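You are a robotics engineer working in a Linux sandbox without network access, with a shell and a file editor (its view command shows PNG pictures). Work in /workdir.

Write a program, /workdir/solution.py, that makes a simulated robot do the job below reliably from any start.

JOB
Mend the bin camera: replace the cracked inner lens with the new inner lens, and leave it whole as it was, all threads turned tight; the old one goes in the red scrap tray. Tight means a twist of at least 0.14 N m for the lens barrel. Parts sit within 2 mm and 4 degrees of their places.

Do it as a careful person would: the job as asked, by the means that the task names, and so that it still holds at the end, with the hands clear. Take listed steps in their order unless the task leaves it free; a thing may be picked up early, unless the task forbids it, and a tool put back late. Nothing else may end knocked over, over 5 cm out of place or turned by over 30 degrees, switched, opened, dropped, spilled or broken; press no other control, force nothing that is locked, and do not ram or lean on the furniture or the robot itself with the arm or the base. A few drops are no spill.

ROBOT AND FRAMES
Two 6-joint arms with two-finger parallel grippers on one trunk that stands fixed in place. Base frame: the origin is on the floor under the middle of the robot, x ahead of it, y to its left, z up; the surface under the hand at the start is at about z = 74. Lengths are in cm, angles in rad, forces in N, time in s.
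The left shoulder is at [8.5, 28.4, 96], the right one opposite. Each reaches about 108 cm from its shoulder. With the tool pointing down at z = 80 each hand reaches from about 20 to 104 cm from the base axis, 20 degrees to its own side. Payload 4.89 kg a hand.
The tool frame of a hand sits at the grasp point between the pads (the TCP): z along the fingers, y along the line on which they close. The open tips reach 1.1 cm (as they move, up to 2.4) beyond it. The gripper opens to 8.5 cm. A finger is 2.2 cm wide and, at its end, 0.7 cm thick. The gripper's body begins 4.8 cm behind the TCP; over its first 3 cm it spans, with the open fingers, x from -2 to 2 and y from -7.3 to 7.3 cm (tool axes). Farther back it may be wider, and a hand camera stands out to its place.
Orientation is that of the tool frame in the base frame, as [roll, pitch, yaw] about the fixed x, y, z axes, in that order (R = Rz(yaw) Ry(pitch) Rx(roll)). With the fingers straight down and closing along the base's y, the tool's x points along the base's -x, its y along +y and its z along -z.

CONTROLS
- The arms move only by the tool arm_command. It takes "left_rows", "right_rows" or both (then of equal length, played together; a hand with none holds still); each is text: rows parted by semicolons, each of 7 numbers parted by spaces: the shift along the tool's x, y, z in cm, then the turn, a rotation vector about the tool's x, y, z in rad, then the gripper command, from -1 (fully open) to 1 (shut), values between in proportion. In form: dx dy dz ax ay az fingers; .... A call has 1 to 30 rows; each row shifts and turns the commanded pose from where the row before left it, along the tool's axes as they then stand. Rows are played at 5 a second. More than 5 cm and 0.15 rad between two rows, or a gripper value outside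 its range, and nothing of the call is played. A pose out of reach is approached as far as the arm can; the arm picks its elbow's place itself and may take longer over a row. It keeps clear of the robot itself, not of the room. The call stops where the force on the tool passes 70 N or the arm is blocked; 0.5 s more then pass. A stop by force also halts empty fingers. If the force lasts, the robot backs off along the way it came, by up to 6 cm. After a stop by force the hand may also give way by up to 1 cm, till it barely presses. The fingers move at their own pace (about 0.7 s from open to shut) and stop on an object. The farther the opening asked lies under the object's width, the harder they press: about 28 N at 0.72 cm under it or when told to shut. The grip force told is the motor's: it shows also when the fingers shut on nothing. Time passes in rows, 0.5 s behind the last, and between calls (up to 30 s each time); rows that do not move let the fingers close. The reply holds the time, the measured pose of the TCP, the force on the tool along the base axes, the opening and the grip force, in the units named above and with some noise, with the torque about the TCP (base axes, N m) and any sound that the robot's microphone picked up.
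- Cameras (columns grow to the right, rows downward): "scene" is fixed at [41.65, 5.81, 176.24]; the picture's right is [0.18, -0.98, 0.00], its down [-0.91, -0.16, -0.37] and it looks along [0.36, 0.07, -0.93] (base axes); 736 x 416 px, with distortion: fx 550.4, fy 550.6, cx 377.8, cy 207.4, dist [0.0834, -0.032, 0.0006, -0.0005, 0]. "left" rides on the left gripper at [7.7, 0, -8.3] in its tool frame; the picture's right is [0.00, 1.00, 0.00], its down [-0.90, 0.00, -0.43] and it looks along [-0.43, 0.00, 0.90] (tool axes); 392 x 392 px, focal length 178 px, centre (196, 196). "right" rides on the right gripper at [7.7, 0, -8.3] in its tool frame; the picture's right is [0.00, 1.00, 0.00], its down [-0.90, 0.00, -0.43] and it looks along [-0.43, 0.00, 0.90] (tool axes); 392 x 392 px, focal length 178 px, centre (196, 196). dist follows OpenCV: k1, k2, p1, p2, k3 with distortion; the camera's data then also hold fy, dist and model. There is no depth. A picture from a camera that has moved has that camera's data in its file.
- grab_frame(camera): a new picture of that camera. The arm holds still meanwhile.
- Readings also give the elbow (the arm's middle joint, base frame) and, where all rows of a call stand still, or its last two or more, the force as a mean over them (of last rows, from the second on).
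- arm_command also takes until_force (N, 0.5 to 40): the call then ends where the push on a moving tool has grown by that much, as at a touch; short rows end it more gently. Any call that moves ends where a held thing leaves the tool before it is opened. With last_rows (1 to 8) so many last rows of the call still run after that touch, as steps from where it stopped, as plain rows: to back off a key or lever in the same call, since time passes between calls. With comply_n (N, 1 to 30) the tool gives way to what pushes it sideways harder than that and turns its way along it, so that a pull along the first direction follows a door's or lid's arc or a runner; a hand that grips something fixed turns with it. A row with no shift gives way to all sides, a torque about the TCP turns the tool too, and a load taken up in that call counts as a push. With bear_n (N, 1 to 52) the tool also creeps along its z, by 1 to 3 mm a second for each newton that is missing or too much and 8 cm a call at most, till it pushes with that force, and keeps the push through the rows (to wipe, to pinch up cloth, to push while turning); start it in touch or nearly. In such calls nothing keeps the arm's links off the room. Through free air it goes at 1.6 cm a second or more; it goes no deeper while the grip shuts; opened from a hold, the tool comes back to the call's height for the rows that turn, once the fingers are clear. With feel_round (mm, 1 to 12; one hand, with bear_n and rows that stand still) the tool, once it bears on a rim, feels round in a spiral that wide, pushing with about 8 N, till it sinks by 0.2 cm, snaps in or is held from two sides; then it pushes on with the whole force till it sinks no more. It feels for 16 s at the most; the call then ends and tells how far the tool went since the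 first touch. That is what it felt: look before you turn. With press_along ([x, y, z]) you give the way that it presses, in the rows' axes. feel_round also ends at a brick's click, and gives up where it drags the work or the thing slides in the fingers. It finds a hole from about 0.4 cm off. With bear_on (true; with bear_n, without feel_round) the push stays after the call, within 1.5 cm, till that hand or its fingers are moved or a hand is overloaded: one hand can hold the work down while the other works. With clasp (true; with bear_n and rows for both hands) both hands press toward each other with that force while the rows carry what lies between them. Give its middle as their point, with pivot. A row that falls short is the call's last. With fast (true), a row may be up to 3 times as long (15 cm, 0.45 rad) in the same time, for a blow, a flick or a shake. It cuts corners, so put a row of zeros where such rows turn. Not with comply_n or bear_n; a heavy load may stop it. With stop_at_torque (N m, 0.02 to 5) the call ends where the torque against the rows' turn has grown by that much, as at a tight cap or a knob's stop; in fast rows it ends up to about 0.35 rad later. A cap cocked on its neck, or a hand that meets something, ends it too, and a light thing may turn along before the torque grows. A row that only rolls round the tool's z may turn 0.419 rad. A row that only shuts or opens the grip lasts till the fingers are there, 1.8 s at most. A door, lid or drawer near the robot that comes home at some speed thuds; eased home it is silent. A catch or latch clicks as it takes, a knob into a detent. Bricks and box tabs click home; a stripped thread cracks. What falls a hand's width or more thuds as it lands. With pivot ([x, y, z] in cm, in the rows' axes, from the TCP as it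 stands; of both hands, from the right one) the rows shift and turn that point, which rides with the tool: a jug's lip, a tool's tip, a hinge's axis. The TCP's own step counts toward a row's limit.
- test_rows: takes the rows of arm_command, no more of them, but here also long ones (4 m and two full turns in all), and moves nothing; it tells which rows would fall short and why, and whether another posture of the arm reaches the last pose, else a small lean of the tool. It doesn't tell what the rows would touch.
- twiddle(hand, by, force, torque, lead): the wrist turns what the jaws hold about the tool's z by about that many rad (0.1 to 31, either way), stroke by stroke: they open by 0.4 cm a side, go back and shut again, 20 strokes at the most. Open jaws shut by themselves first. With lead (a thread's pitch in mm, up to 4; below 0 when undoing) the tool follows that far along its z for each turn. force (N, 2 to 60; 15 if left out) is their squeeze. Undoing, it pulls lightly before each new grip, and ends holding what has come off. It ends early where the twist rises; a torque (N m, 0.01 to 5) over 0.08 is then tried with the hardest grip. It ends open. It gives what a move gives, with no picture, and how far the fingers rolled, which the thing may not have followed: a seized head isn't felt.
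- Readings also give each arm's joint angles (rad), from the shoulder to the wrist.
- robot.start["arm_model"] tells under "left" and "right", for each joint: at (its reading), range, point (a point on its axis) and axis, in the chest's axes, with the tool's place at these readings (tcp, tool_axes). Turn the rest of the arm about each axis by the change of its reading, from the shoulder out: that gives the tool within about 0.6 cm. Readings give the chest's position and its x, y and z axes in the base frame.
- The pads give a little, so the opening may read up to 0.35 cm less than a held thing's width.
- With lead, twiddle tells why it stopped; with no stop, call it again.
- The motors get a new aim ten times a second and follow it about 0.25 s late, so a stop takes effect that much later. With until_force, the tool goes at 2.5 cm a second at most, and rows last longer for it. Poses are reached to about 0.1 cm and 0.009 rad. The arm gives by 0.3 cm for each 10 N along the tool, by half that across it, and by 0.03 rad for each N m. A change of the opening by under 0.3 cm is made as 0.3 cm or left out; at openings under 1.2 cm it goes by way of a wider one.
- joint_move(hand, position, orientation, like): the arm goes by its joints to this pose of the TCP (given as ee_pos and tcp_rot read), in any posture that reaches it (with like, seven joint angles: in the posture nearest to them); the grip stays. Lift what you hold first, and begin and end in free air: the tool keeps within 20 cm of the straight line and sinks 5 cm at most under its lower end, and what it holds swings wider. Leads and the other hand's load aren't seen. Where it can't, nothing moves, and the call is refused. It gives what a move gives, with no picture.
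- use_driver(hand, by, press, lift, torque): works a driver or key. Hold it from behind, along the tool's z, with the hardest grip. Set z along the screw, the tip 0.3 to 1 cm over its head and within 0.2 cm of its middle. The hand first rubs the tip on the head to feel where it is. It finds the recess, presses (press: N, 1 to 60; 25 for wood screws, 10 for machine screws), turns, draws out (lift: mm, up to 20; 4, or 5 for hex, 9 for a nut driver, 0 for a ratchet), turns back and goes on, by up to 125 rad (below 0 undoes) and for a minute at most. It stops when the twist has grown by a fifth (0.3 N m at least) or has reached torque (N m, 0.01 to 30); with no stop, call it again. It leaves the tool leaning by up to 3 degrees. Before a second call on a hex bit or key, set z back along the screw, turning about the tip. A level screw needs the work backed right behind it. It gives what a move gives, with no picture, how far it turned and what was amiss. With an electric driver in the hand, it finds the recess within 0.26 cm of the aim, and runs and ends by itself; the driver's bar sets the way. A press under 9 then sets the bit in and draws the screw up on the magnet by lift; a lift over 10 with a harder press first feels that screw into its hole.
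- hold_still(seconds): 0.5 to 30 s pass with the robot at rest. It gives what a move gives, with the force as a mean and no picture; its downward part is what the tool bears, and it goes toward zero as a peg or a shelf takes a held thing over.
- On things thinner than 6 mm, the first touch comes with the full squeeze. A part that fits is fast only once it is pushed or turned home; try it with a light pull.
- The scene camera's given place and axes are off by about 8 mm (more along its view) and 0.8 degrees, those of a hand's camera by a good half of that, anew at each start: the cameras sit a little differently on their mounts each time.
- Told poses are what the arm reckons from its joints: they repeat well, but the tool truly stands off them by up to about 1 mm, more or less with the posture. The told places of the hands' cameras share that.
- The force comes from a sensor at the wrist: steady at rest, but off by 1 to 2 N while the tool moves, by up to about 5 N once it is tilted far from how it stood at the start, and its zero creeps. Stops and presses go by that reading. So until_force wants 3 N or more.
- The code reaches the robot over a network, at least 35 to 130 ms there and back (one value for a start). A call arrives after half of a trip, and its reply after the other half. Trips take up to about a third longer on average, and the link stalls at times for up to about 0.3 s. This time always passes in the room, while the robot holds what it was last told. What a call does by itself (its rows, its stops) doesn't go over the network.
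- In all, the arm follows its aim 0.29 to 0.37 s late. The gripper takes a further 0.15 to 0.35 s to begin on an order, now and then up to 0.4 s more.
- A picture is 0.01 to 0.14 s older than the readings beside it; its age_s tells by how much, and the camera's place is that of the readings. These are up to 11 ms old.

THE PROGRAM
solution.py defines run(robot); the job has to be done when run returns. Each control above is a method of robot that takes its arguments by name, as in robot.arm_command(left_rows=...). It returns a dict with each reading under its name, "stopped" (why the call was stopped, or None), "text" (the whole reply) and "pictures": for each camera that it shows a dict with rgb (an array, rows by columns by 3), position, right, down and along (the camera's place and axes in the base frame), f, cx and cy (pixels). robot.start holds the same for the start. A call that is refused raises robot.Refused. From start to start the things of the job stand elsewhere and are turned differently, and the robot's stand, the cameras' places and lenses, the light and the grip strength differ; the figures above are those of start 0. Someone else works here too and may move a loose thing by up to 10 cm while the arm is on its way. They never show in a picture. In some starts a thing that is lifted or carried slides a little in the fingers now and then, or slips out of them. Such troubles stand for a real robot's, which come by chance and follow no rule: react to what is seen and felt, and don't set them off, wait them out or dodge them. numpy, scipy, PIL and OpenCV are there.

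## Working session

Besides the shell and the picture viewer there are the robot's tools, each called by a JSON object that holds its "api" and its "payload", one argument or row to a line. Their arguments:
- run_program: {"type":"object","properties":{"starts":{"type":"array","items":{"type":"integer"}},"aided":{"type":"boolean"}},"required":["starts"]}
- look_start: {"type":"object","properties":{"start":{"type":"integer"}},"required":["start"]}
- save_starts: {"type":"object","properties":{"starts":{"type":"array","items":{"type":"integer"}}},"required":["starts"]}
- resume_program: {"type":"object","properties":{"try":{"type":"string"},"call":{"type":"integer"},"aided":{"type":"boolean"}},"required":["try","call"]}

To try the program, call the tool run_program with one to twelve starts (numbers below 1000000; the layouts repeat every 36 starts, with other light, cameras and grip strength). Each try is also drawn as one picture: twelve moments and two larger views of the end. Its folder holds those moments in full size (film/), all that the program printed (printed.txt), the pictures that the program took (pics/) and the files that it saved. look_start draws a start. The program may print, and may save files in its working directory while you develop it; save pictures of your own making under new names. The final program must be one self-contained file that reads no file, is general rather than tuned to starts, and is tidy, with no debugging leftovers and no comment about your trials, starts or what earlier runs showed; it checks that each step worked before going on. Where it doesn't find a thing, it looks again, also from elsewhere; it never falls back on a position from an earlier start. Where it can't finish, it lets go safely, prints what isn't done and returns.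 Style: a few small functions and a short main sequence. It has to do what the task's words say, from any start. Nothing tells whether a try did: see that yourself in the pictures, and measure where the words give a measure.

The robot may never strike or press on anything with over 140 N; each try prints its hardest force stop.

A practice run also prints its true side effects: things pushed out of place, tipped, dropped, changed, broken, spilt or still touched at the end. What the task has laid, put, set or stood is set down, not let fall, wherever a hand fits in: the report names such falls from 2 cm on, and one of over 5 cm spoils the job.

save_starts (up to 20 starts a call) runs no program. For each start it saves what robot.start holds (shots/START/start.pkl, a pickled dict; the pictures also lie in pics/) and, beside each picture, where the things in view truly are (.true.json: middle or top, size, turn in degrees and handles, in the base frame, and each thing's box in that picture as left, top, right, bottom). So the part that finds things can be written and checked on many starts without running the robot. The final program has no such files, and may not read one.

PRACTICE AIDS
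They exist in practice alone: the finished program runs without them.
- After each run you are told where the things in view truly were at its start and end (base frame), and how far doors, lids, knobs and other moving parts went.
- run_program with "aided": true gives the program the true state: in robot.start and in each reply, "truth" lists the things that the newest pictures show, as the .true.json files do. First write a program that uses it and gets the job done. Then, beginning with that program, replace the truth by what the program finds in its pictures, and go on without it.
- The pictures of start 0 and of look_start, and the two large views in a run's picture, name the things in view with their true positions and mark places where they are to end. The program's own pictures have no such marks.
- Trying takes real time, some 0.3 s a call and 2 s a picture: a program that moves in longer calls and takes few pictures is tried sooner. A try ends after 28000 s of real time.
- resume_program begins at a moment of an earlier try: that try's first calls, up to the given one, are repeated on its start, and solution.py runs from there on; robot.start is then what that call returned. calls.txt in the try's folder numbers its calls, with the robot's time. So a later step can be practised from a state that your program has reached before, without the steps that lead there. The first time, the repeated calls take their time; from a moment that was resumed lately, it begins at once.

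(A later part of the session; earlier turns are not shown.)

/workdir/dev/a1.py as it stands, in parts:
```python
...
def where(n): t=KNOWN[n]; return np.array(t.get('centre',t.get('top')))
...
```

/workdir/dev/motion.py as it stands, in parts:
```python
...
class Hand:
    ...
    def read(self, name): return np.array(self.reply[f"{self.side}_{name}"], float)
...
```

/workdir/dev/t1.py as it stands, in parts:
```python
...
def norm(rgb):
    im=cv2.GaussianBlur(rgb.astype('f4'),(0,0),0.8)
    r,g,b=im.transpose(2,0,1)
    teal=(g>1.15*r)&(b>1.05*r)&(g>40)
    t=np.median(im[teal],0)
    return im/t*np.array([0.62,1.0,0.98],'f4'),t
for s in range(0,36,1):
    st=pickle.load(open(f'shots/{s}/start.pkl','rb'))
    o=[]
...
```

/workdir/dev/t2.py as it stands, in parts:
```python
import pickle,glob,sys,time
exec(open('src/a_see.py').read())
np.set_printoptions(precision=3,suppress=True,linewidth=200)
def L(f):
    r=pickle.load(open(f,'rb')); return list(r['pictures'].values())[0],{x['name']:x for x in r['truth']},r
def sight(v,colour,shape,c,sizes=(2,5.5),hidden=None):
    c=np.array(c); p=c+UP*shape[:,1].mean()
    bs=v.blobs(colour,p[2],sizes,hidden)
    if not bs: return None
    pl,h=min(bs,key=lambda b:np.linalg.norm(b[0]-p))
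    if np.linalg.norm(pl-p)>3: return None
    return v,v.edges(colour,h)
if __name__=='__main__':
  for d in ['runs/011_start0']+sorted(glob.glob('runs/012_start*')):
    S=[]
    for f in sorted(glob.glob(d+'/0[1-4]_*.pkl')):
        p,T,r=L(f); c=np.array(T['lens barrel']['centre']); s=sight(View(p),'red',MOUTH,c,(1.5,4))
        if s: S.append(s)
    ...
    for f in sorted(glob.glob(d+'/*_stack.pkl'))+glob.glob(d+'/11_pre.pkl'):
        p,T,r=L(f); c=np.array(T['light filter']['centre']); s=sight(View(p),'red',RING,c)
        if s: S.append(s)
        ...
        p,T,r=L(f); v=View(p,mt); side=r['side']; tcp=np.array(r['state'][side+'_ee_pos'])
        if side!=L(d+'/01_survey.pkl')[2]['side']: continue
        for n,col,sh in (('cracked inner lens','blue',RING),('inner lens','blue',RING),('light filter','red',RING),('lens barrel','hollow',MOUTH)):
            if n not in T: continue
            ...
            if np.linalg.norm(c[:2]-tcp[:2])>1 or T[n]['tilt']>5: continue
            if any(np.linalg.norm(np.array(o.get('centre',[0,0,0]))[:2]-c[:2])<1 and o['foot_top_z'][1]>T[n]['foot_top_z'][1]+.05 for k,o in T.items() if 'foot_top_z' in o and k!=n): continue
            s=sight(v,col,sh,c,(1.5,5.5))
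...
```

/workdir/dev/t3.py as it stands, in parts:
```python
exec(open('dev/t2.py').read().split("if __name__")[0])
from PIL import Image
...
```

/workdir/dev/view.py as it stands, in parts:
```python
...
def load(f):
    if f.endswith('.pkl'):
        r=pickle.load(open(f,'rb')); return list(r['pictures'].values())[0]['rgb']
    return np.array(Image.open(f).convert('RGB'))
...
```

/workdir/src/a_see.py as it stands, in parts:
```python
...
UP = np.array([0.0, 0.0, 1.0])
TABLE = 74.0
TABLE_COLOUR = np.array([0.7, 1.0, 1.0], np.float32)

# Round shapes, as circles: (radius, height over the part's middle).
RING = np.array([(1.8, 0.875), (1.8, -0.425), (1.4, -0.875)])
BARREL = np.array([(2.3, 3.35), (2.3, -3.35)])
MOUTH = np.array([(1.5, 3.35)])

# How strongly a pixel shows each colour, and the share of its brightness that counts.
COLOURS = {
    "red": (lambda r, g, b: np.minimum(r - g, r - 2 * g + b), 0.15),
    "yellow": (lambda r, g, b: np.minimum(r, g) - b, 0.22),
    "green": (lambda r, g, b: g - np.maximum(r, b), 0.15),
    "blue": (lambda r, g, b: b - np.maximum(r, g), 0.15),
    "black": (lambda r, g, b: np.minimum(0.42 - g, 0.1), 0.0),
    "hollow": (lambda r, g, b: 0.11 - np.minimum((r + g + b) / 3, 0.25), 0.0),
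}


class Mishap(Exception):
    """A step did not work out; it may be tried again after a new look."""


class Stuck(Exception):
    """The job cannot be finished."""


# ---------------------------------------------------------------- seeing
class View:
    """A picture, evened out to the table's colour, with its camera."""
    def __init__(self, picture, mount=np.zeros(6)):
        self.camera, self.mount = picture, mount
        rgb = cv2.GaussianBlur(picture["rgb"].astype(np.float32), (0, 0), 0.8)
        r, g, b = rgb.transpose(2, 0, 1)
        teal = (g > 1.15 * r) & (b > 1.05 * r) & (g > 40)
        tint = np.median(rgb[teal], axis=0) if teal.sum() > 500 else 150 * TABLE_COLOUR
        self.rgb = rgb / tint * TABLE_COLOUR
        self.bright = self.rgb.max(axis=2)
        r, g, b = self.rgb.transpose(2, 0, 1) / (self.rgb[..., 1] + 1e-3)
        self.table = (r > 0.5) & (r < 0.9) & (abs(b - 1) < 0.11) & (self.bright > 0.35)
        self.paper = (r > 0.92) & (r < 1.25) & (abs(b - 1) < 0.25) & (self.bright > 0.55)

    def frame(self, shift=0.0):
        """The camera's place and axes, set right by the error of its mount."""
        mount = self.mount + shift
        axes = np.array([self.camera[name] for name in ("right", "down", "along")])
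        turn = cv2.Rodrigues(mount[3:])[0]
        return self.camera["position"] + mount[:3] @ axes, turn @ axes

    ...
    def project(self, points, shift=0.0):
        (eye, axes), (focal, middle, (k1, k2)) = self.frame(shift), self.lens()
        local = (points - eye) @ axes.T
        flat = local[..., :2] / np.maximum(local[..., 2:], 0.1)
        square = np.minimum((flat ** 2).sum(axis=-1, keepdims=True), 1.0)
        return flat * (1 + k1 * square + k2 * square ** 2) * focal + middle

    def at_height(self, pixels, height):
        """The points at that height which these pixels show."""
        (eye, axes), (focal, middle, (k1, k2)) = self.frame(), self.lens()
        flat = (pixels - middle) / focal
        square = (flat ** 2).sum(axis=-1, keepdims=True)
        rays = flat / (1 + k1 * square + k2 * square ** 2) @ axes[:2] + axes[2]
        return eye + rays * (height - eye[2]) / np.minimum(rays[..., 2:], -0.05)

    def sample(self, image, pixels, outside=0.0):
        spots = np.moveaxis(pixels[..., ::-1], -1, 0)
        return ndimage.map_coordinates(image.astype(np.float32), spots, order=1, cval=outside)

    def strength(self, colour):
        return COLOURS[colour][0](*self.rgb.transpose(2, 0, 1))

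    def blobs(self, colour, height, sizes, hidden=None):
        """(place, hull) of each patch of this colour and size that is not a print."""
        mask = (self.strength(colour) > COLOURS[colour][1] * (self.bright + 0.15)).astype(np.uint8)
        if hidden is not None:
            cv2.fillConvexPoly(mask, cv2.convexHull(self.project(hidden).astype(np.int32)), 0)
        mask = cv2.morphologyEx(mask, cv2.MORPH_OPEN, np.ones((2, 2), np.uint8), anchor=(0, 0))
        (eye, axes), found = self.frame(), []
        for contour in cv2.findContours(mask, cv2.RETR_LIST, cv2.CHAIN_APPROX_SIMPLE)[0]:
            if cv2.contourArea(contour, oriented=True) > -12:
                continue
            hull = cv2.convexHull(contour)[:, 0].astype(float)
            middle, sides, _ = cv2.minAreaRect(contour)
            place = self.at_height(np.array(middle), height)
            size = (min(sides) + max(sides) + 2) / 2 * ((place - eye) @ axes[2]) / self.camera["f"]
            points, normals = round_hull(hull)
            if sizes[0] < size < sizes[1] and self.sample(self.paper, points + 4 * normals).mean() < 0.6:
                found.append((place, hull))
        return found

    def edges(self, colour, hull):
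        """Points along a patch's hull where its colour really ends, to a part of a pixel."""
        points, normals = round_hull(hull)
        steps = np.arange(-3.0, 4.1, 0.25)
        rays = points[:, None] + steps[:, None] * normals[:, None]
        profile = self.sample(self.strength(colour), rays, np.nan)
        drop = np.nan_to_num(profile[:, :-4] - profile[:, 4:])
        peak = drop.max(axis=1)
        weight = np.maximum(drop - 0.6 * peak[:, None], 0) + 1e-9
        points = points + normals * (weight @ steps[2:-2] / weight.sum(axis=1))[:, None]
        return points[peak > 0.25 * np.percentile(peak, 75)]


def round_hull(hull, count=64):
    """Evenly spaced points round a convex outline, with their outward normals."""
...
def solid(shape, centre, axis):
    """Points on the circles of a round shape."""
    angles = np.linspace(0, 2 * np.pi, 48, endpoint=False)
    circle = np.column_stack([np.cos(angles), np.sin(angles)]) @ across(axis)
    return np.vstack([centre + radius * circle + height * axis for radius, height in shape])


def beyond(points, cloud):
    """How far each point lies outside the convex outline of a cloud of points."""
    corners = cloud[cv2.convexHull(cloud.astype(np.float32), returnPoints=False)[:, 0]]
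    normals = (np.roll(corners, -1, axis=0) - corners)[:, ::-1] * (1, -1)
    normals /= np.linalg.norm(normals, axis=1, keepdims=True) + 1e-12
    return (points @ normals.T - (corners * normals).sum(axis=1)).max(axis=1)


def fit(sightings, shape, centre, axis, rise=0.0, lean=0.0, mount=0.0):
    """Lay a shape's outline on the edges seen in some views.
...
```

View /workdir/pics/v.png

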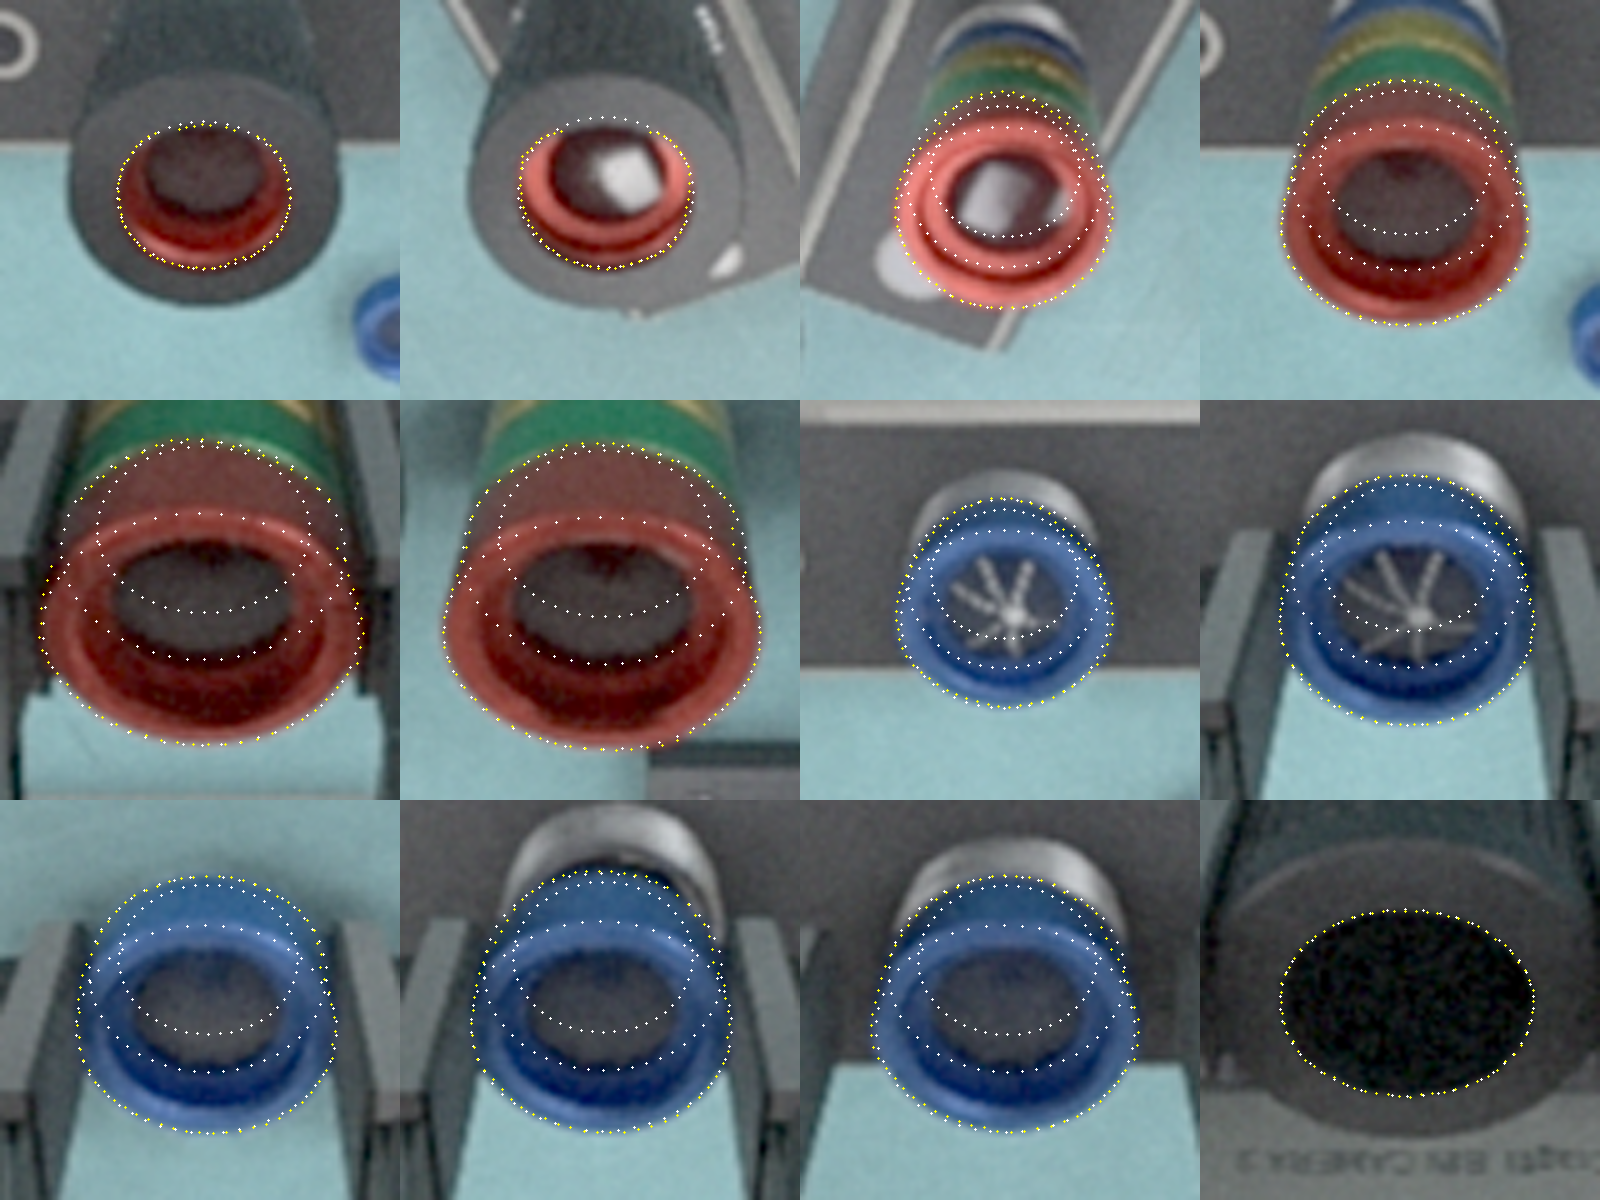

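```bash
cd /workdir; cat > dev/t4.py <<'EOF'
exec(open('dev/t2.py').read().split("if __name__")[0])
def mk(gamma,blur,mode,span=2.5):
    def edges(self,colour,hull):
        points,normals=round_hull(hull)
        img=self.camera['rgb'].astype('f4')/128
        if blur: img=cv2.GaussianBlur(img,(0,0),blur)
        img=img**gamma
        st=self.strength(colour)
        steps=np.arange(-span,span+.01,0.25)
        points=points+0.3*normals
        for it in range(2):
            rays=points[:,None]+steps[:,None]*normals[:,None]
            prof=np.stack([self.sample(img[...,k],rays) for k in range(3)],-1)
            if mode=='chroma': prof=prof-prof.mean(-1,keepdims=True)
            d=prof[:,:3].mean(1)-prof[:,-3:].mean(1)
            a=np.einsum('nsk,nk->ns',prof,d)
            drop=a[:,:-4]-a[:,4:]; peak=drop.max(1)
            w=np.maximum(drop-0.5*peak[:,None],0)+1e-9
            points=points+normals*(w@steps[2:-2]/w.sum(1))[:,None]
        s=self.sample(st,rays); q=s[:,:4].mean(1)-s[:,-4:].mean(1)
        return points[q>0.25*np.percentile(q,75)]
    return edges
def data():
  D={}
  for d in ['runs/011_start0']+sorted(glob.glob('runs/012_start*')):
    D[d]=[]
    for f in sorted(glob.glob(d+'/*.pkl'))[4:]:
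        p,T,r=L(f); side=r['side']; tcp=np.array(r['state'][side+'_ee_pos'])
        if side!=L(d+'/01_survey.pkl')[2]['side']: continue
        for n,col,sh in (('cracked inner lens','blue',RING),('inner lens','blue',RING),('light filter','red',RING),('lens barrel','hollow',MOUTH)):
            if n not in T: continue
            c=np.array(T[n]['centre'])
            if np.linalg.norm(c[:2]-tcp[:2])>1 or T[n]['tilt']>2: continue
            if any(np.linalg.norm(np.array(o.get('centre',[0,0,0]))[:2]-c[:2])<1 and o['foot_top_z'][1]>T[n]['foot_top_z'][1]+.05 for k,o in T.items() if 'foot_top_z' in o and k!=n): continue
            if f.endswith('end.pkl'): continue
            c[2]=np.mean(T[n]['foot_top_z'])
            D[d].append((f,p,col,sh,c))
  return D
def evaluate(D,verbose=False):
    allS=[]
    for d,items in D.items():
        S=[]
        for f,p,col,sh,c in items:
            s=sight(View(p),col,sh,c,(1.5,5.5))
            if s: S.append((f,col,sh,c,*s))
        allS.append(S)
    def shape(col,g): return np.array([(1.5+g[3],3.35+g[4])]) if col=='hollow' else np.array([(1.8+g[0],.875+g[1]),(1.8+g[0],-.425+g[2]),(1.4,-.875)])
    def res(S,q,g): return np.concatenate([beyond(e,v.project(solid(shape(col,g),c+np.r_[q[6:8]*.05,0],UP),q[:6]*np.repeat([.4,.01],3)))-g[5] for f,col,sh,c,v,e in S])
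    n=len(allS)
    from scipy.sparse import lil_matrix
    cnt=[sum(len(s[5]) for s in S) for S in allS]
    J=lil_matrix((sum(cnt)+8*n,8*n+6),dtype=int); o=0
    for i,k in enumerate(cnt): J[o:o+k,8*i:8*i+8]=1; o+=k
    J[:o,8*n:]=1
    for i in range(8*n): J[o+i,i]=1
    x=least_squares(lambda x:np.r_[np.concatenate([res(S,x[8*i:8*i+8],x[8*n:]) for i,S in enumerate(allS)]),x[:8*n]],np.zeros(8*n+6),jac_sparsity=J,loss='soft_l1',f_scale=.5,x_scale='jac',max_nfev=12).x
    g=x[8*n:]; E={}
    for i,S in enumerate(allS):
        q=x[8*i:8*i+8]
        if verbose: print(q[:6]*np.repeat([.4,.01],3),q[6:]*.05)
        for f,col,sh,c,v,e in S:
            v.mount=q[:6]*np.repeat([.4,.01],3)
            a=fit([(v,e)],shape(col,g),c,UP)
            err=(a[1]-c)[:2]-q[6:8]*.05; r=v.camera['right'][:2]
            if a[0]<1.5: E.setdefault(col,[]).append((err@[r[1],-r[0]],err@r,a[0]))
    print('g',g,{k:(np.mean(v,0).round(3).tolist(),np.std(v,0)[:2].round(3).tolist()) for k,v in E.items()},flush=True)
if __name__=='__main__':
    D=data()
    print('score'); evaluate(D)
    for a in ((1,0.6,'rgb'),(2.2,0.6,'rgb'),(1,0.6,'chroma')):
        print(a); View.edges=mk(*a); evaluate(D,a==(1,0.6,'rgb'))
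EOF
time python3 dev/t4.py
```

```text
score
g [-0.    -0.023 -0.027 -0.017 -0.018 -0.498] {'hollow': ([0.015, 0.009, 0.604], [0.029, 0.026]), 'red': ([0.016, -0.002, 0.602], [0.031, 0.027]), 'blue': ([-0.009, 0.002, 0.573], [0.047, 0.033])}
(1, 0.6, 'rgb')
[ 0.077 -0.247 -0.639  0.012  0.     0.001] [-0.035 -0.027]
[ 0.144 -0.153 -0.418  0.012  0.002  0.023] [0.045 0.035]
[ 0.241  0.073 -0.591 -0.003 -0.015  0.032] [-0.022 -0.013]
[-0.241 -0.068  0.005  0.003  0.004 -0.02 ] [-0.018 -0.026]
[-0.015  0.331  0.195  0.002  0.001 -0.012] [-0.006 -0.029]
[ 0.167 -0.068  0.149  0.005 -0.007  0.022] [0.003 0.014]
[-0.058  0.257  0.368  0.01   0.002 -0.001] [-0.038 -0.02 ]
g [ 0.003 -0.005 -0.013 -0.016  0.009 -0.362] {'hollow': ([0.009, 0.008, 0.445], [0.029, 0.025]), 'red': ([0.011, -0.0, 0.568], [0.03, 0.028]), 'blue': ([-0.01, -0.0, 0.504], [0.046, 0.032])}
(2.2, 0.6, 'rgb')
g [-0.045  0.035 -0.049 -0.02   0.011  0.097] {'hollow': ([-0.002, 0.005, 0.163], [0.028, 0.026]), 'red': ([0.012, 0.001, 0.502], [0.03, 0.026]), 'blue': ([-0.016, -0.004, 0.535], [0.034, 0.033])}
(1, 0.6, 'chroma')
g [ 0.026  0.031 -0.043  0.036 -0.018 -0.895] {'hollow': ([0.023, -0.007, 1.152], [0.039, 0.041]), 'red': ([0.03, 0.001, 0.91], [0.028, 0.028]), 'blue': ([0.032, 0.009, 0.911], [0.044, 0.033])}
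real	1m13.596s
user	1m16.940s
sys	0m1.573s
```

```bash
cd /workdir; cat shots/0/pics/000_scene.true.json | head -c 1500; echo; python3 - <<'EOF'
import pickle,numpy as np,cv2
exec(open('dev/t2.py').read().split("if __name__")[0])
from PIL import Image
# plate and housing outline from two views
out=[]
for f in ('08_stack','10_stack','09_stack'):
    p,T,r=L(f'runs/012_start1/{f}.pkl'); v=View(p,np.array([.144,-.153,-.418,.012,.002,0.003])); b=np.array(T['light filter']['centre'])
    im=cv2.resize(p['rgb'],None,fx=3,fy=3,interpolation=cv2.INTER_CUBIC)
    for hx,hy,z,c in ((4.5,10,74,(255,0,0)),(4.5,10,74.6,(255,255,0)),(3,8.25,78.55,(0,255,0))):
        P=np.array([[b[0]+sx*hx,b[1]+sy*hy,z] for sx,sy in((1,1),(1,-1),(-1,-1),(-1,1))])
        cv2.polylines(im,[np.round((v.project(P)+.5)*3-.5).astype('i4')],True,c,1)
    out.append(im[180:780,320:860])
Image.fromarray(np.hstack(out)).save('pics/v.png')
EOF
```

```text
{"time_s": 0.0, "things": [{"name": "inner lens", "centre": [76.2, 42.9, 74.9], "size": [3.6, 3.6, 1.7], "yaw": 66.0, "tilt": 0, "foot_top_z": [74.0, 75.7], "box": [214, 195, 234, 215]}, {"name": "light filter", "centre": [77.5, 15.0, 84.1], "size": [3.6, 3.6, 1.7], "yaw": -90.0, "tilt": 0, "foot_top_z": [83.2, 85.0], "box": [355, 195, 371, 210]}, {"name": "lens barrel", "centre": [77.5, 15.0, 82.0], "size": [4.6, 4.6, 6.7], "yaw": -90.0, "tilt": 0, "foot_top_z": [78.6, 85.4], "box": [351, 191, 377, 227]}, {"name": "red scrap tray", "top": [80.5, -20.0, 74.4], "size": [12.0, 9.0], "yaw": 90.0}, {"name": "leaflet", "centre": [101.9, 23.3, 87.3], "size": [42.0, 19.3, 26.5], "yaw": -83.0, "tilt": 0, "foot_top_z": [74.0, 100.5], "box": [220, -4, 465, 157]}]}
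```

View /workdir/pics/v.png

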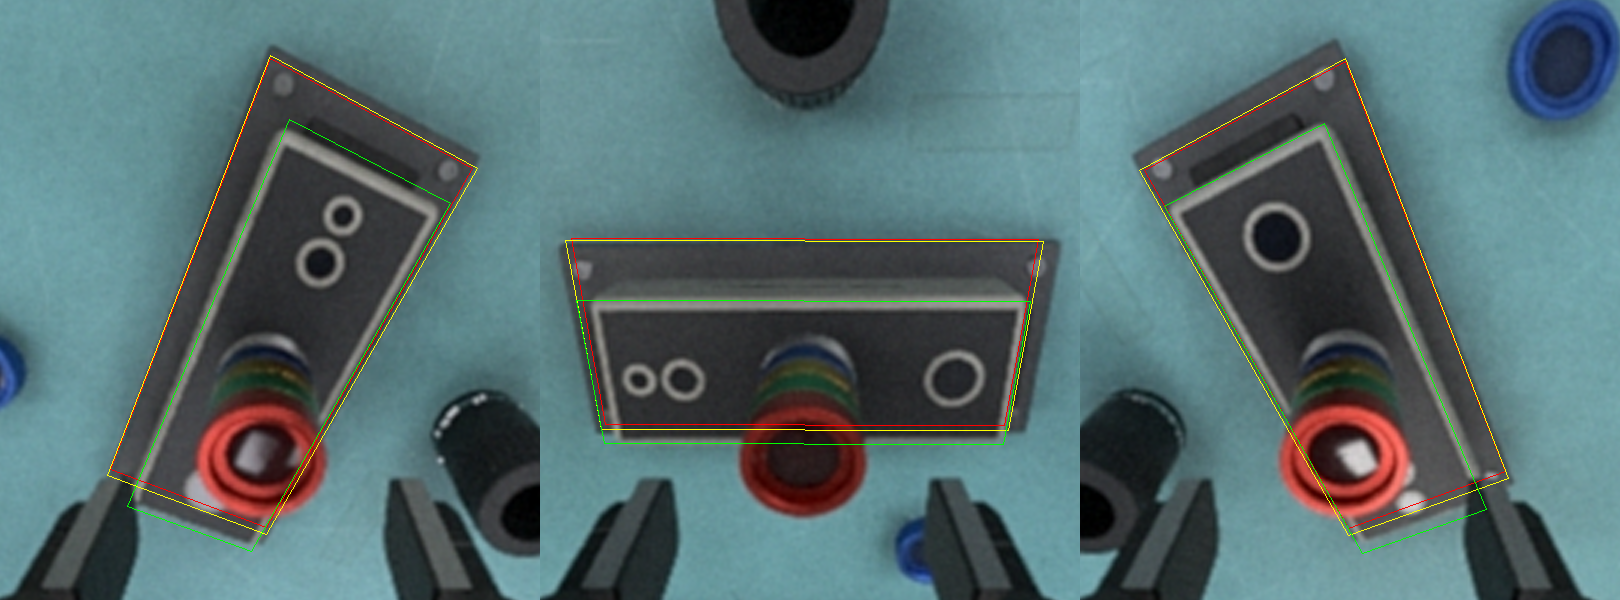

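```bash
cd /workdir; python3 - <<'EOF'
s=open('src/a_see.py').read()
a=s.index('# Round shapes'); b=s.index('class Mishap')
s=s[:a]+'''# Round shapes, as circles: (radius, height over the part's middle).
RING = np.array([(1.8, 0.875), (1.8, -0.425), (1.4, -0.875)])
BARREL = np.array([(2.3, 3.35), (2.3, -3.35)])
MOUTH = np.array([(1.48, 3.35)])

# The bin camera and the tray, as boxes: half length, half width, height of the top.
PLATE, HOUSING, TRAY = (10.5, 4.5, TABLE + 0.5), (8.0, 3.0, TABLE + 4.55), (6.5, 5.0, TABLE + 3.0)
TRAY_FLOOR = TABLE + 0.4
BARREL_HOME, LENS_HOME = TABLE + 8.0, TABLE + 6.2  # the heights of their middles when fitted
RING_PITCH, THREAD_PITCH = 1.3, 0.1
TIGHT = 0.22  # N m

# How strongly a pixel shows each colour, and the levels at which to cut out patches.
COLOURS = {
    "red": (lambda r, g, b: np.minimum(r - g, r - 2 * g + b), [0.15]),
    "yellow": (lambda r, g, b: np.minimum(r, g) - b, [0.22]),
    "green": (lambda r, g, b: g - np.maximum(r, b), [0.15]),
    "blue": (lambda r, g, b: b - np.maximum(r, g), [0.15]),
    "black": (lambda r, g, b: np.minimum(0.5 - np.maximum(2 * g - r - 0.1, 0), 0.2), [0.1]),
    "hollow": (lambda r, g, b: 0.3 - np.minimum((r + g + b) / 3, 0.3), [0.5, 0.75, 0.95, 1.15]),
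}


'''+s[b:]
a=s.index('    def blobs('); b=s.index('    def edges(')
s=s[:a]+'''    def patches(self, colour, height, hidden=None):
        """(place, size, hull) of each patch of a colour, taken to lie at that height."""
        share = self.strength(colour) / (self.bright + 0.15)
        if hidden is not None:
            cv2.fillConvexPoly(share, cv2.convexHull(self.project(hidden).astype(np.int32)), 0)
        eye, axes = self.frame()
        for level in COLOURS[colour][1]:
            mask = ndimage.binary_opening(share > level, np.ones((2, 2))).astype(np.uint8)
            for contour in cv2.findContours(mask, cv2.RETR_LIST, cv2.CHAIN_APPROX_SIMPLE)[0]:
                if cv2.contourArea(contour, oriented=True) < -12:
                    middle, sides, _ = cv2.minAreaRect(contour)
                    place = self.at_height(np.array(middle), height)
                    size = (max(sides) + 1) * ((place - eye) @ axes[2]) / self.camera["f"]
                    yield place, size, cv2.convexHull(contour)[:, 0].astype(float)

    def around(self, mask, hull):
        """The share of a patch's surroundings that lies in the mask."""
        points, normals = round_hull(hull)
        return self.sample(mask, points + 4 * normals).mean()

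'''+s[b:]
s=s.replace("points = points + normals * (weight @ steps[2:-2] / weight.sum(axis=1))[:, None]","points = points + normals * (weight @ steps[2:-2] / weight.sum(axis=1) + 0.5)[:, None]")
s=s.replace("self.rgb = rgb / tint * TABLE_COLOUR","self.rgb = (rgb / tint * TABLE_COLOUR).astype(np.float32)")
open('src/a_see.py','w').write(s)
EOF
cat > src/b_move.py <<'EOF'


# ---------------------------------------------------------------- moving

def attitude(yaw, tilt=0.0):
    """The tool's axes: fingers down, turned by yaw, the camera's side raised by tilt."""
    return Rotation.from_euler("ZY", [yaw, np.pi + tilt]).as_matrix()


def wrap(angle):
    return (angle + np.pi) % (2 * np.pi) - np.pi


class Hand:
    """One arm. Its pose is told as x, y, z, yaw, tilt."""

    def __init__(self, robot, side):
        self.robot, self.side, self.reply = robot, side, robot.start
        self.root = np.array(robot.start["arm_model"][side]["point"][0][:2])
        self.opening, self.mount, self.calibrated = 8.5, np.zeros(6), False
        self.at = self.measured(0.0)
        self.aim = self.pos, self.rot

    def read(self, name):
        return np.array(self.reply[f"{self.side}_{name}"], float)

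    @property
    def pos(self):
        return self.read("ee_pos")

    @property
    def rot(self):
        return Rotation.from_euler("xyz", self.read("tcp_rot")).as_matrix()

    def measured(self, near_yaw):
        rot = self.rot
        yaw = near_yaw + wrap(np.arctan2(-rot[0, 1], rot[1, 1]) - near_yaw)
        return np.r_[self.pos, yaw, np.arctan2(rot[2, 0], -rot[2, 2])]

    def bearing(self, place):
        """The yaw at which the wrist is in the middle of its range over this place."""
        return np.arctan2(*(place[:2] - self.root)[::-1])

    def ceiling(self, place):
        """How high the downward tool gets over this place; 0 if it is out of reach."""
        span = np.sqrt(max(np.sum((place[:2] - self.root) ** 2) - 13.4 ** 2, 0)) - 10
        return 71.8 + np.sqrt(81.4 ** 2 - span ** 2) if 20 < span < 81.4 else 0.0

    def reaches(self, place):
        return self.ceiling(place) > TABLE + 13

    def look(self):
        return View(self.robot.grab_frame(camera=self.side)["pictures"][self.side], self.mount)

    def play(self, path, **options):
        rows = []
        for pose in path:
            (pos, rot), self.aim = self.aim, (pose[:3], attitude(*pose[3:]))
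            turn = Rotation.from_matrix(rot.T @ self.aim[1]).as_rotvec()
            rows.append([*rot.T @ (pose[:3] - pos), *turn, 1 - self.opening / 4.25])
        text = ";".join(" ".join(f"{value:.6f}" for value in row) for row in rows)
        self.reply = self.robot.arm_command(**{f"{self.side}_rows": text}, **options)
        return self.reply["stopped"]

    def move(self, pos=None, z=None, yaw=None, tilt=None, step=3.0, turn=0.12, rest=0, **options):
        """Go straight to a pose; what is left out stays. Gives the reason for a stop."""
        start, goal = self.at, self.at.copy()
        for index, value in ((slice(3), pos), (2, z), (3, yaw), (4, tilt)):
            if value is not None:
                goal[index] = value
        change = goal - start
        count = int(max(np.linalg.norm(change[:3]) / step, np.linalg.norm(change[3:]) / turn)) + 1
        path = list(np.linspace(start, goal, count + 1)) + [goal] * rest
        for first in range(0, len(path), 30):
            stop = self.play(path[first:first + 30], **options)
            if stop:
                weighted = change * (1, 1, 1, 100, 100)
                done = (self.measured(start[3] + change[3] / 2) - start) @ weighted
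                self.at = start + change * np.clip(done / (change @ weighted + 1e-9), 0, 1)
                self.aim = self.at[:3], attitude(*self.at[3:])
                return stop
        self.at = goal
        return None

    def fly(self, **goal):
        """A move through free air, after which the commanded pose is checked against the arm's."""
        stop = self.move(**goal)
        if stop:
            raise Mishap(stop)
        pos, rot = self.aim
        gain = 1.0 if np.linalg.norm(self.pos - pos) > 0.3 else 0.6
        turn = np.clip(Rotation.from_matrix(rot.T @ self.rot).as_rotvec(), -0.05, 0.05)
        self.aim = (pos + gain * np.clip(self.pos - pos, -1.5, 1.5),
                    rot @ Rotation.from_rotvec(0.4 * turn).as_matrix())

    def grip(self, opening):
        """Open or shut the fingers; gives the width that they stop at."""
        self.opening = opening
        self.play([self.at, self.at])
        return float(self.read("grip_width"))

    def hull(self):
        """Points that bound the hand, in the tool's axes."""
        half = max(self.opening, 4.6) / 2
        corners = [(x, y, z) for z, xs, ys in (
            (2.3, (-1.1, 1.1), (half, half + 0.8)), (0.0, (-1.4, 1.4), (half + 2.2,)),
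            (-1.5, (-2, 2), (half + 4.0,)), (-4.8, (-3, 0, 3), (2, 4, 7.3)),
            (-6.0, (-5.5, 4.5), (0, 2.5)), (-6.5, (7, 8.6, 10.2), (1.5,)),
            (-12.0, (-5, 0, 5), (0, 4.5)), (-18.0, (-5, 5), (0, 4.5)), (-24.0, (-7, 7), (0, 7)),
        ) for x in xs for y in ys]
        return np.vstack([corners, np.multiply(corners, (1, -1, 1))])
EOF
cat > src/c_bench.py <<'EOF'


# ---------------------------------------------------------------- the bench

class Part:
    """A round loose part, and where it was last seen."""

    def __init__(self, name, colour, shape=RING):
        self.name, self.colour, self.shape = name, colour, shape
        self.radius, self.half = shape[0]
        self.centre, self.axis = None, UP
        self.known = True  # whether the way it lies is known
        self.fitted = False  # whether it is in its place on the camera
        self.hold = None  # its centre and axis in the tool's axes, while it is held

    @property
    def upright(self):
        return self.known and self.axis[2] > 0.999

    @property
    def looks(self):
        """The colour and shape to look for; a standing barrel is best told by its mouth."""
        if self.shape is BARREL and self.upright:
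            return "red" if self.fitted else "hollow", MOUTH
        return self.colour, self.shape

    def drop(self, axis):
        """How far it reaches below its centre with its axis lying so."""
        return -solid(self.shape, np.zeros(3), axis)[:, 2].min()


def box_gap(points, centre, yaw, half):
    """How far points on the level lie outside a box."""
    turn = np.array([[np.cos(yaw), -np.sin(yaw)], [np.sin(yaw), np.cos(yaw)]])
    return np.linalg.norm(np.maximum(abs((points - centre[:2]) @ turn) - half[:2], 0), axis=-1)


def box_points(centre, yaw, half, height, count=9):
    """Points round the edge of a box at that height."""
    side = np.linspace(-1, 1, count)
    unit = np.array([p for s in side for p in ((s, -1), (s, 1), (-1, s), (1, s))]) * half[:2]
    turn = np.array([[np.cos(yaw), np.sin(yaw)], [-np.sin(yaw), np.cos(yaw)]])
    return np.column_stack([centre[:2] + unit @ turn, np.full(len(unit), height)])


class Bench:
    """What stands where: the camera, the tray, the parts, and where the table is bare."""

    CELLS = np.moveaxis(np.mgrid[25:130, -80:81], 0, -1).astype(float)

    def __init__(self, parts):
        self.parts = parts
        self.body = self.tray = None  # each a centre and a yaw
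        self.bare = np.zeros(self.CELLS.shape[:2], bool)
        self.depth = None

    def note(self, view):
        """Add the bare table in a view to the map, and work out how deep the rest is."""
        spots = np.dstack([self.CELLS, np.full(self.bare.shape, TABLE)])
        self.bare |= view.sample(view.table, view.project(spots)) > 0.99
        clear = self.bare.copy()
        for place, size in ((self.body, PLATE), (self.tray, TRAY)):
            if place:
                clear |= box_gap(self.CELLS, *place, size) < 3
        clear = ndimage.binary_closing(clear, cv2.getStructuringElement(cv2.MORPH_ELLIPSE, (7, 7)))
        self.depth = ndimage.distance_transform_edt(~clear) - ndimage.distance_transform_edt(clear)

    def boxes(self, without=None):
        found = [(*self.body, PLATE), (*self.body, HOUSING), (self.body[0], 0, (2, 2, LENS_HOME - 0.4))]
        if self.tray:
            found.append((*self.tray, TRAY))
        for part in self.parts:
            if part is not without and part.centre is not None and part.hold is None:
                reach = part.radius if part.upright else np.hypot(part.radius, part.half)
                found.append((part.centre, 0, (reach, reach, part.centre[2] + part.drop(-part.axis))))
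        return found

    def unknown(self, points):
        """How deep points lie in the ground that was never seen bare."""
        cells = np.moveaxis(points - self.CELLS[0, 0], -1, 0)
        return ndimage.map_coordinates(self.depth, cells, order=1, mode="nearest")

    def height(self, points, margin, without=None):
        """The height of what stands at these points or within the margin of them."""
        top = TABLE + np.clip(3 * (self.unknown(points) + margin), 0, 27)
        for centre, yaw, size in self.boxes(without):
            top = np.where(box_gap(points, centre, yaw, size) < margin, np.maximum(top, size[2]), top)
        return top

    def support(self, place):
        """The height of the flat top under a place."""
        tops = [size[2] for size in (PLATE, HOUSING) if box_gap(place[:2], *self.body, size) == 0]
        if self.tray and box_gap(place[:2], *self.tray, TRAY) == 0:
            tops.append(TRAY_FLOOR)
        return max(tops, default=TABLE)

    def headroom(self, hull, place, yaw, tilt=0.0, margin=1.5, without=None):
        """The least height of the tool over this place at which the hull clears everything."""
        points = hull @ attitude(yaw, tilt).T
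        return np.max(self.height(place[:2] + points[:, :2], margin, without) - points[:, 2])

    def squeeze(self, hull, place, yaw, tilt=0.0, without=None):
        """How badly the hull fits in at this pose; 0 if there is room all round."""
        return sum(weight * np.clip(self.headroom(hull, place, yaw, tilt, margin, without) - place[2], 0, 3)
                   for margin, weight in ((0.1, 9), (0.8, 3), (2.0, 1), (3.5, 0.3)))

    def spot(self, hands, part, room):
        """A bare place near the camera that these hands reach, with room all round."""
        gap = -self.depth
        for centre, yaw, size in self.boxes(part):
            gap = np.minimum(gap, box_gap(self.CELLS, centre, yaw, size))
        cost = np.linalg.norm(self.CELLS - self.body[0][:2], axis=-1) + 6 * np.maximum(room - gap, 0)
        for index in np.argsort(cost, axis=None):
            cell = self.CELLS.reshape(-1, 2)[index]
            if all(hand.ceiling(cell) > TABLE + 28 for hand in hands):
                return cell
        raise Stuck("there is no room to put a part down")


def find_body(view):
    """The bin camera's centre and yaw: a red mouth over a dark box on the bare table."""
    best, found = 1.35, None
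    for place, size, _ in view.patches("red", BARREL_HOME + MOUTH[0, 1]):
        for yaw in np.arange(0, np.pi, 0.04) if 1.5 < size < 4.2 else ():
            top = view.project(np.vstack([box_points(place, yaw, (6.5, 1.5), HOUSING[2]),
                                          box_points(place, yaw, (9.7, 3.7), PLATE[2])]))
            rim = view.project(np.vstack([box_points(place, yaw, (PLATE[0] + gap, PLATE[1] + gap), TABLE)
                                          for gap in (1.0, 2.5)]))
            score = 1 - view.sample(view.table, top, 1).mean() + view.sample(view.table, rim).mean()
            if score > best:
                best, found = score, (place, yaw)
    return found


def find_tray(view):
    """The red tray's centre and yaw, if it is seen whole."""
    for _, size, hull in view.patches("red", TRAY[2]):
        if 10 < size < 20:
            rim = view.at_height(hull, TRAY[2])[:, :2].astype(np.float32)
            centre, sides, turn = cv2.minAreaRect(rim)
            if 11 < max(sides) < 17 and 8.5 < min(sides) < 14:
                return np.array(centre), np.radians(turn + 90 * (sides[1] > sides[0]))
    return None
EOF
cat > dev/t5.py <<'EOF'
import pickle,json,sys,time
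for f in ('a_see','b_move','c_bench'): exec(open(f'src/{f}.py').read())
from PIL import Image
np.set_printoptions(precision=2,suppress=True,linewidth=200)
ims=[]
for s in range(36):
    st=pickle.load(open(f'shots/{s}/start.pkl','rb')); T={}
    for c in ('scene','left','right'): T.update({x['name']:x for x in json.load(open(f'shots/{s}/pics/000_{c}.true.json'))['things']})
    o=[]; B=Bench([])
    for c in ('scene','left','right'):
        v=View(st['pictures'][c]); b=find_body(v); t=find_tray(v)
        if b and not B.body: B.body=b
        if t and not B.tray: B.tray=t
        o.append(c[0]+(' B%s %.0f'%(b[0][:2]-T['lens barrel']['centre'][:2],np.degrees(b[1])) if b else ' B-')+(' T%s %.0f'%(t[0]-T['red scrap tray']['top'][:2],np.degrees(t[1])) if t else ' T-'))
        ls=[(p,sz) for p,sz,h in v.patches('blue',74.9) if 2.5<sz<5.5 and v.around(v.paper,h)<.6 and v.around(v.table,h)>.3]
        o.append('L'+''.join(str(p[:2]-T.get('inner lens',{'centre':[0,0]})['centre'][:2]) for p,sz in ls))
        B.note(v)
    print(s,' '.join(o))
    im=np.dstack([B.bare*120+(B.depth<0)*100]*3).astype('u1')
    lf=T['leaflet']; im[box_gap(B.CELLS,np.array(lf['centre']),np.radians(lf['yaw']),np.array(lf['size'])/2)==0,0]=255
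    ims.append(im[::-1,::-1])
Image.fromarray(cv2.resize(np.vstack([np.hstack(ims[i:i+6]) for i in range(0,36,6)]),None,fx=1.5,fy=1.5)).save('pics/v.png')
EOF
python3 dev/t5.py
```

```text
0 s B[ 0.11 -0.13] 89 T[-0.22  0.16] 90 L[ 0.25 -0.  ] l B[-0.36  0.47] 89 T- L[-0.09 -0.18] r B- T[-1.59  0.51] 90 L[-0.24  0.98]
1 s B[-0.34  0.29] 87 T[-0.46  0.21] 90 L[-0.09  0.57] l B[0.01 0.42] 89 T[-0.47  2.6 ] 90 L[-0.09  0.56] r B[-0.52 -0.39] 89 T[-1.03  0.23] 90 L[-0.37 -0.35]Traceback (most recent call last):
  File "/workdir/dev/t5.py", line 20, in <module>
    lf=T['leaflet']; im[box_gap(B.CELLS,np.array(lf['centre']),np.radians(lf['yaw']),np.array(lf['size'])/2)==0,0]=255
       ~^^^^^^^^^^^
KeyError: 'leaflet'
```

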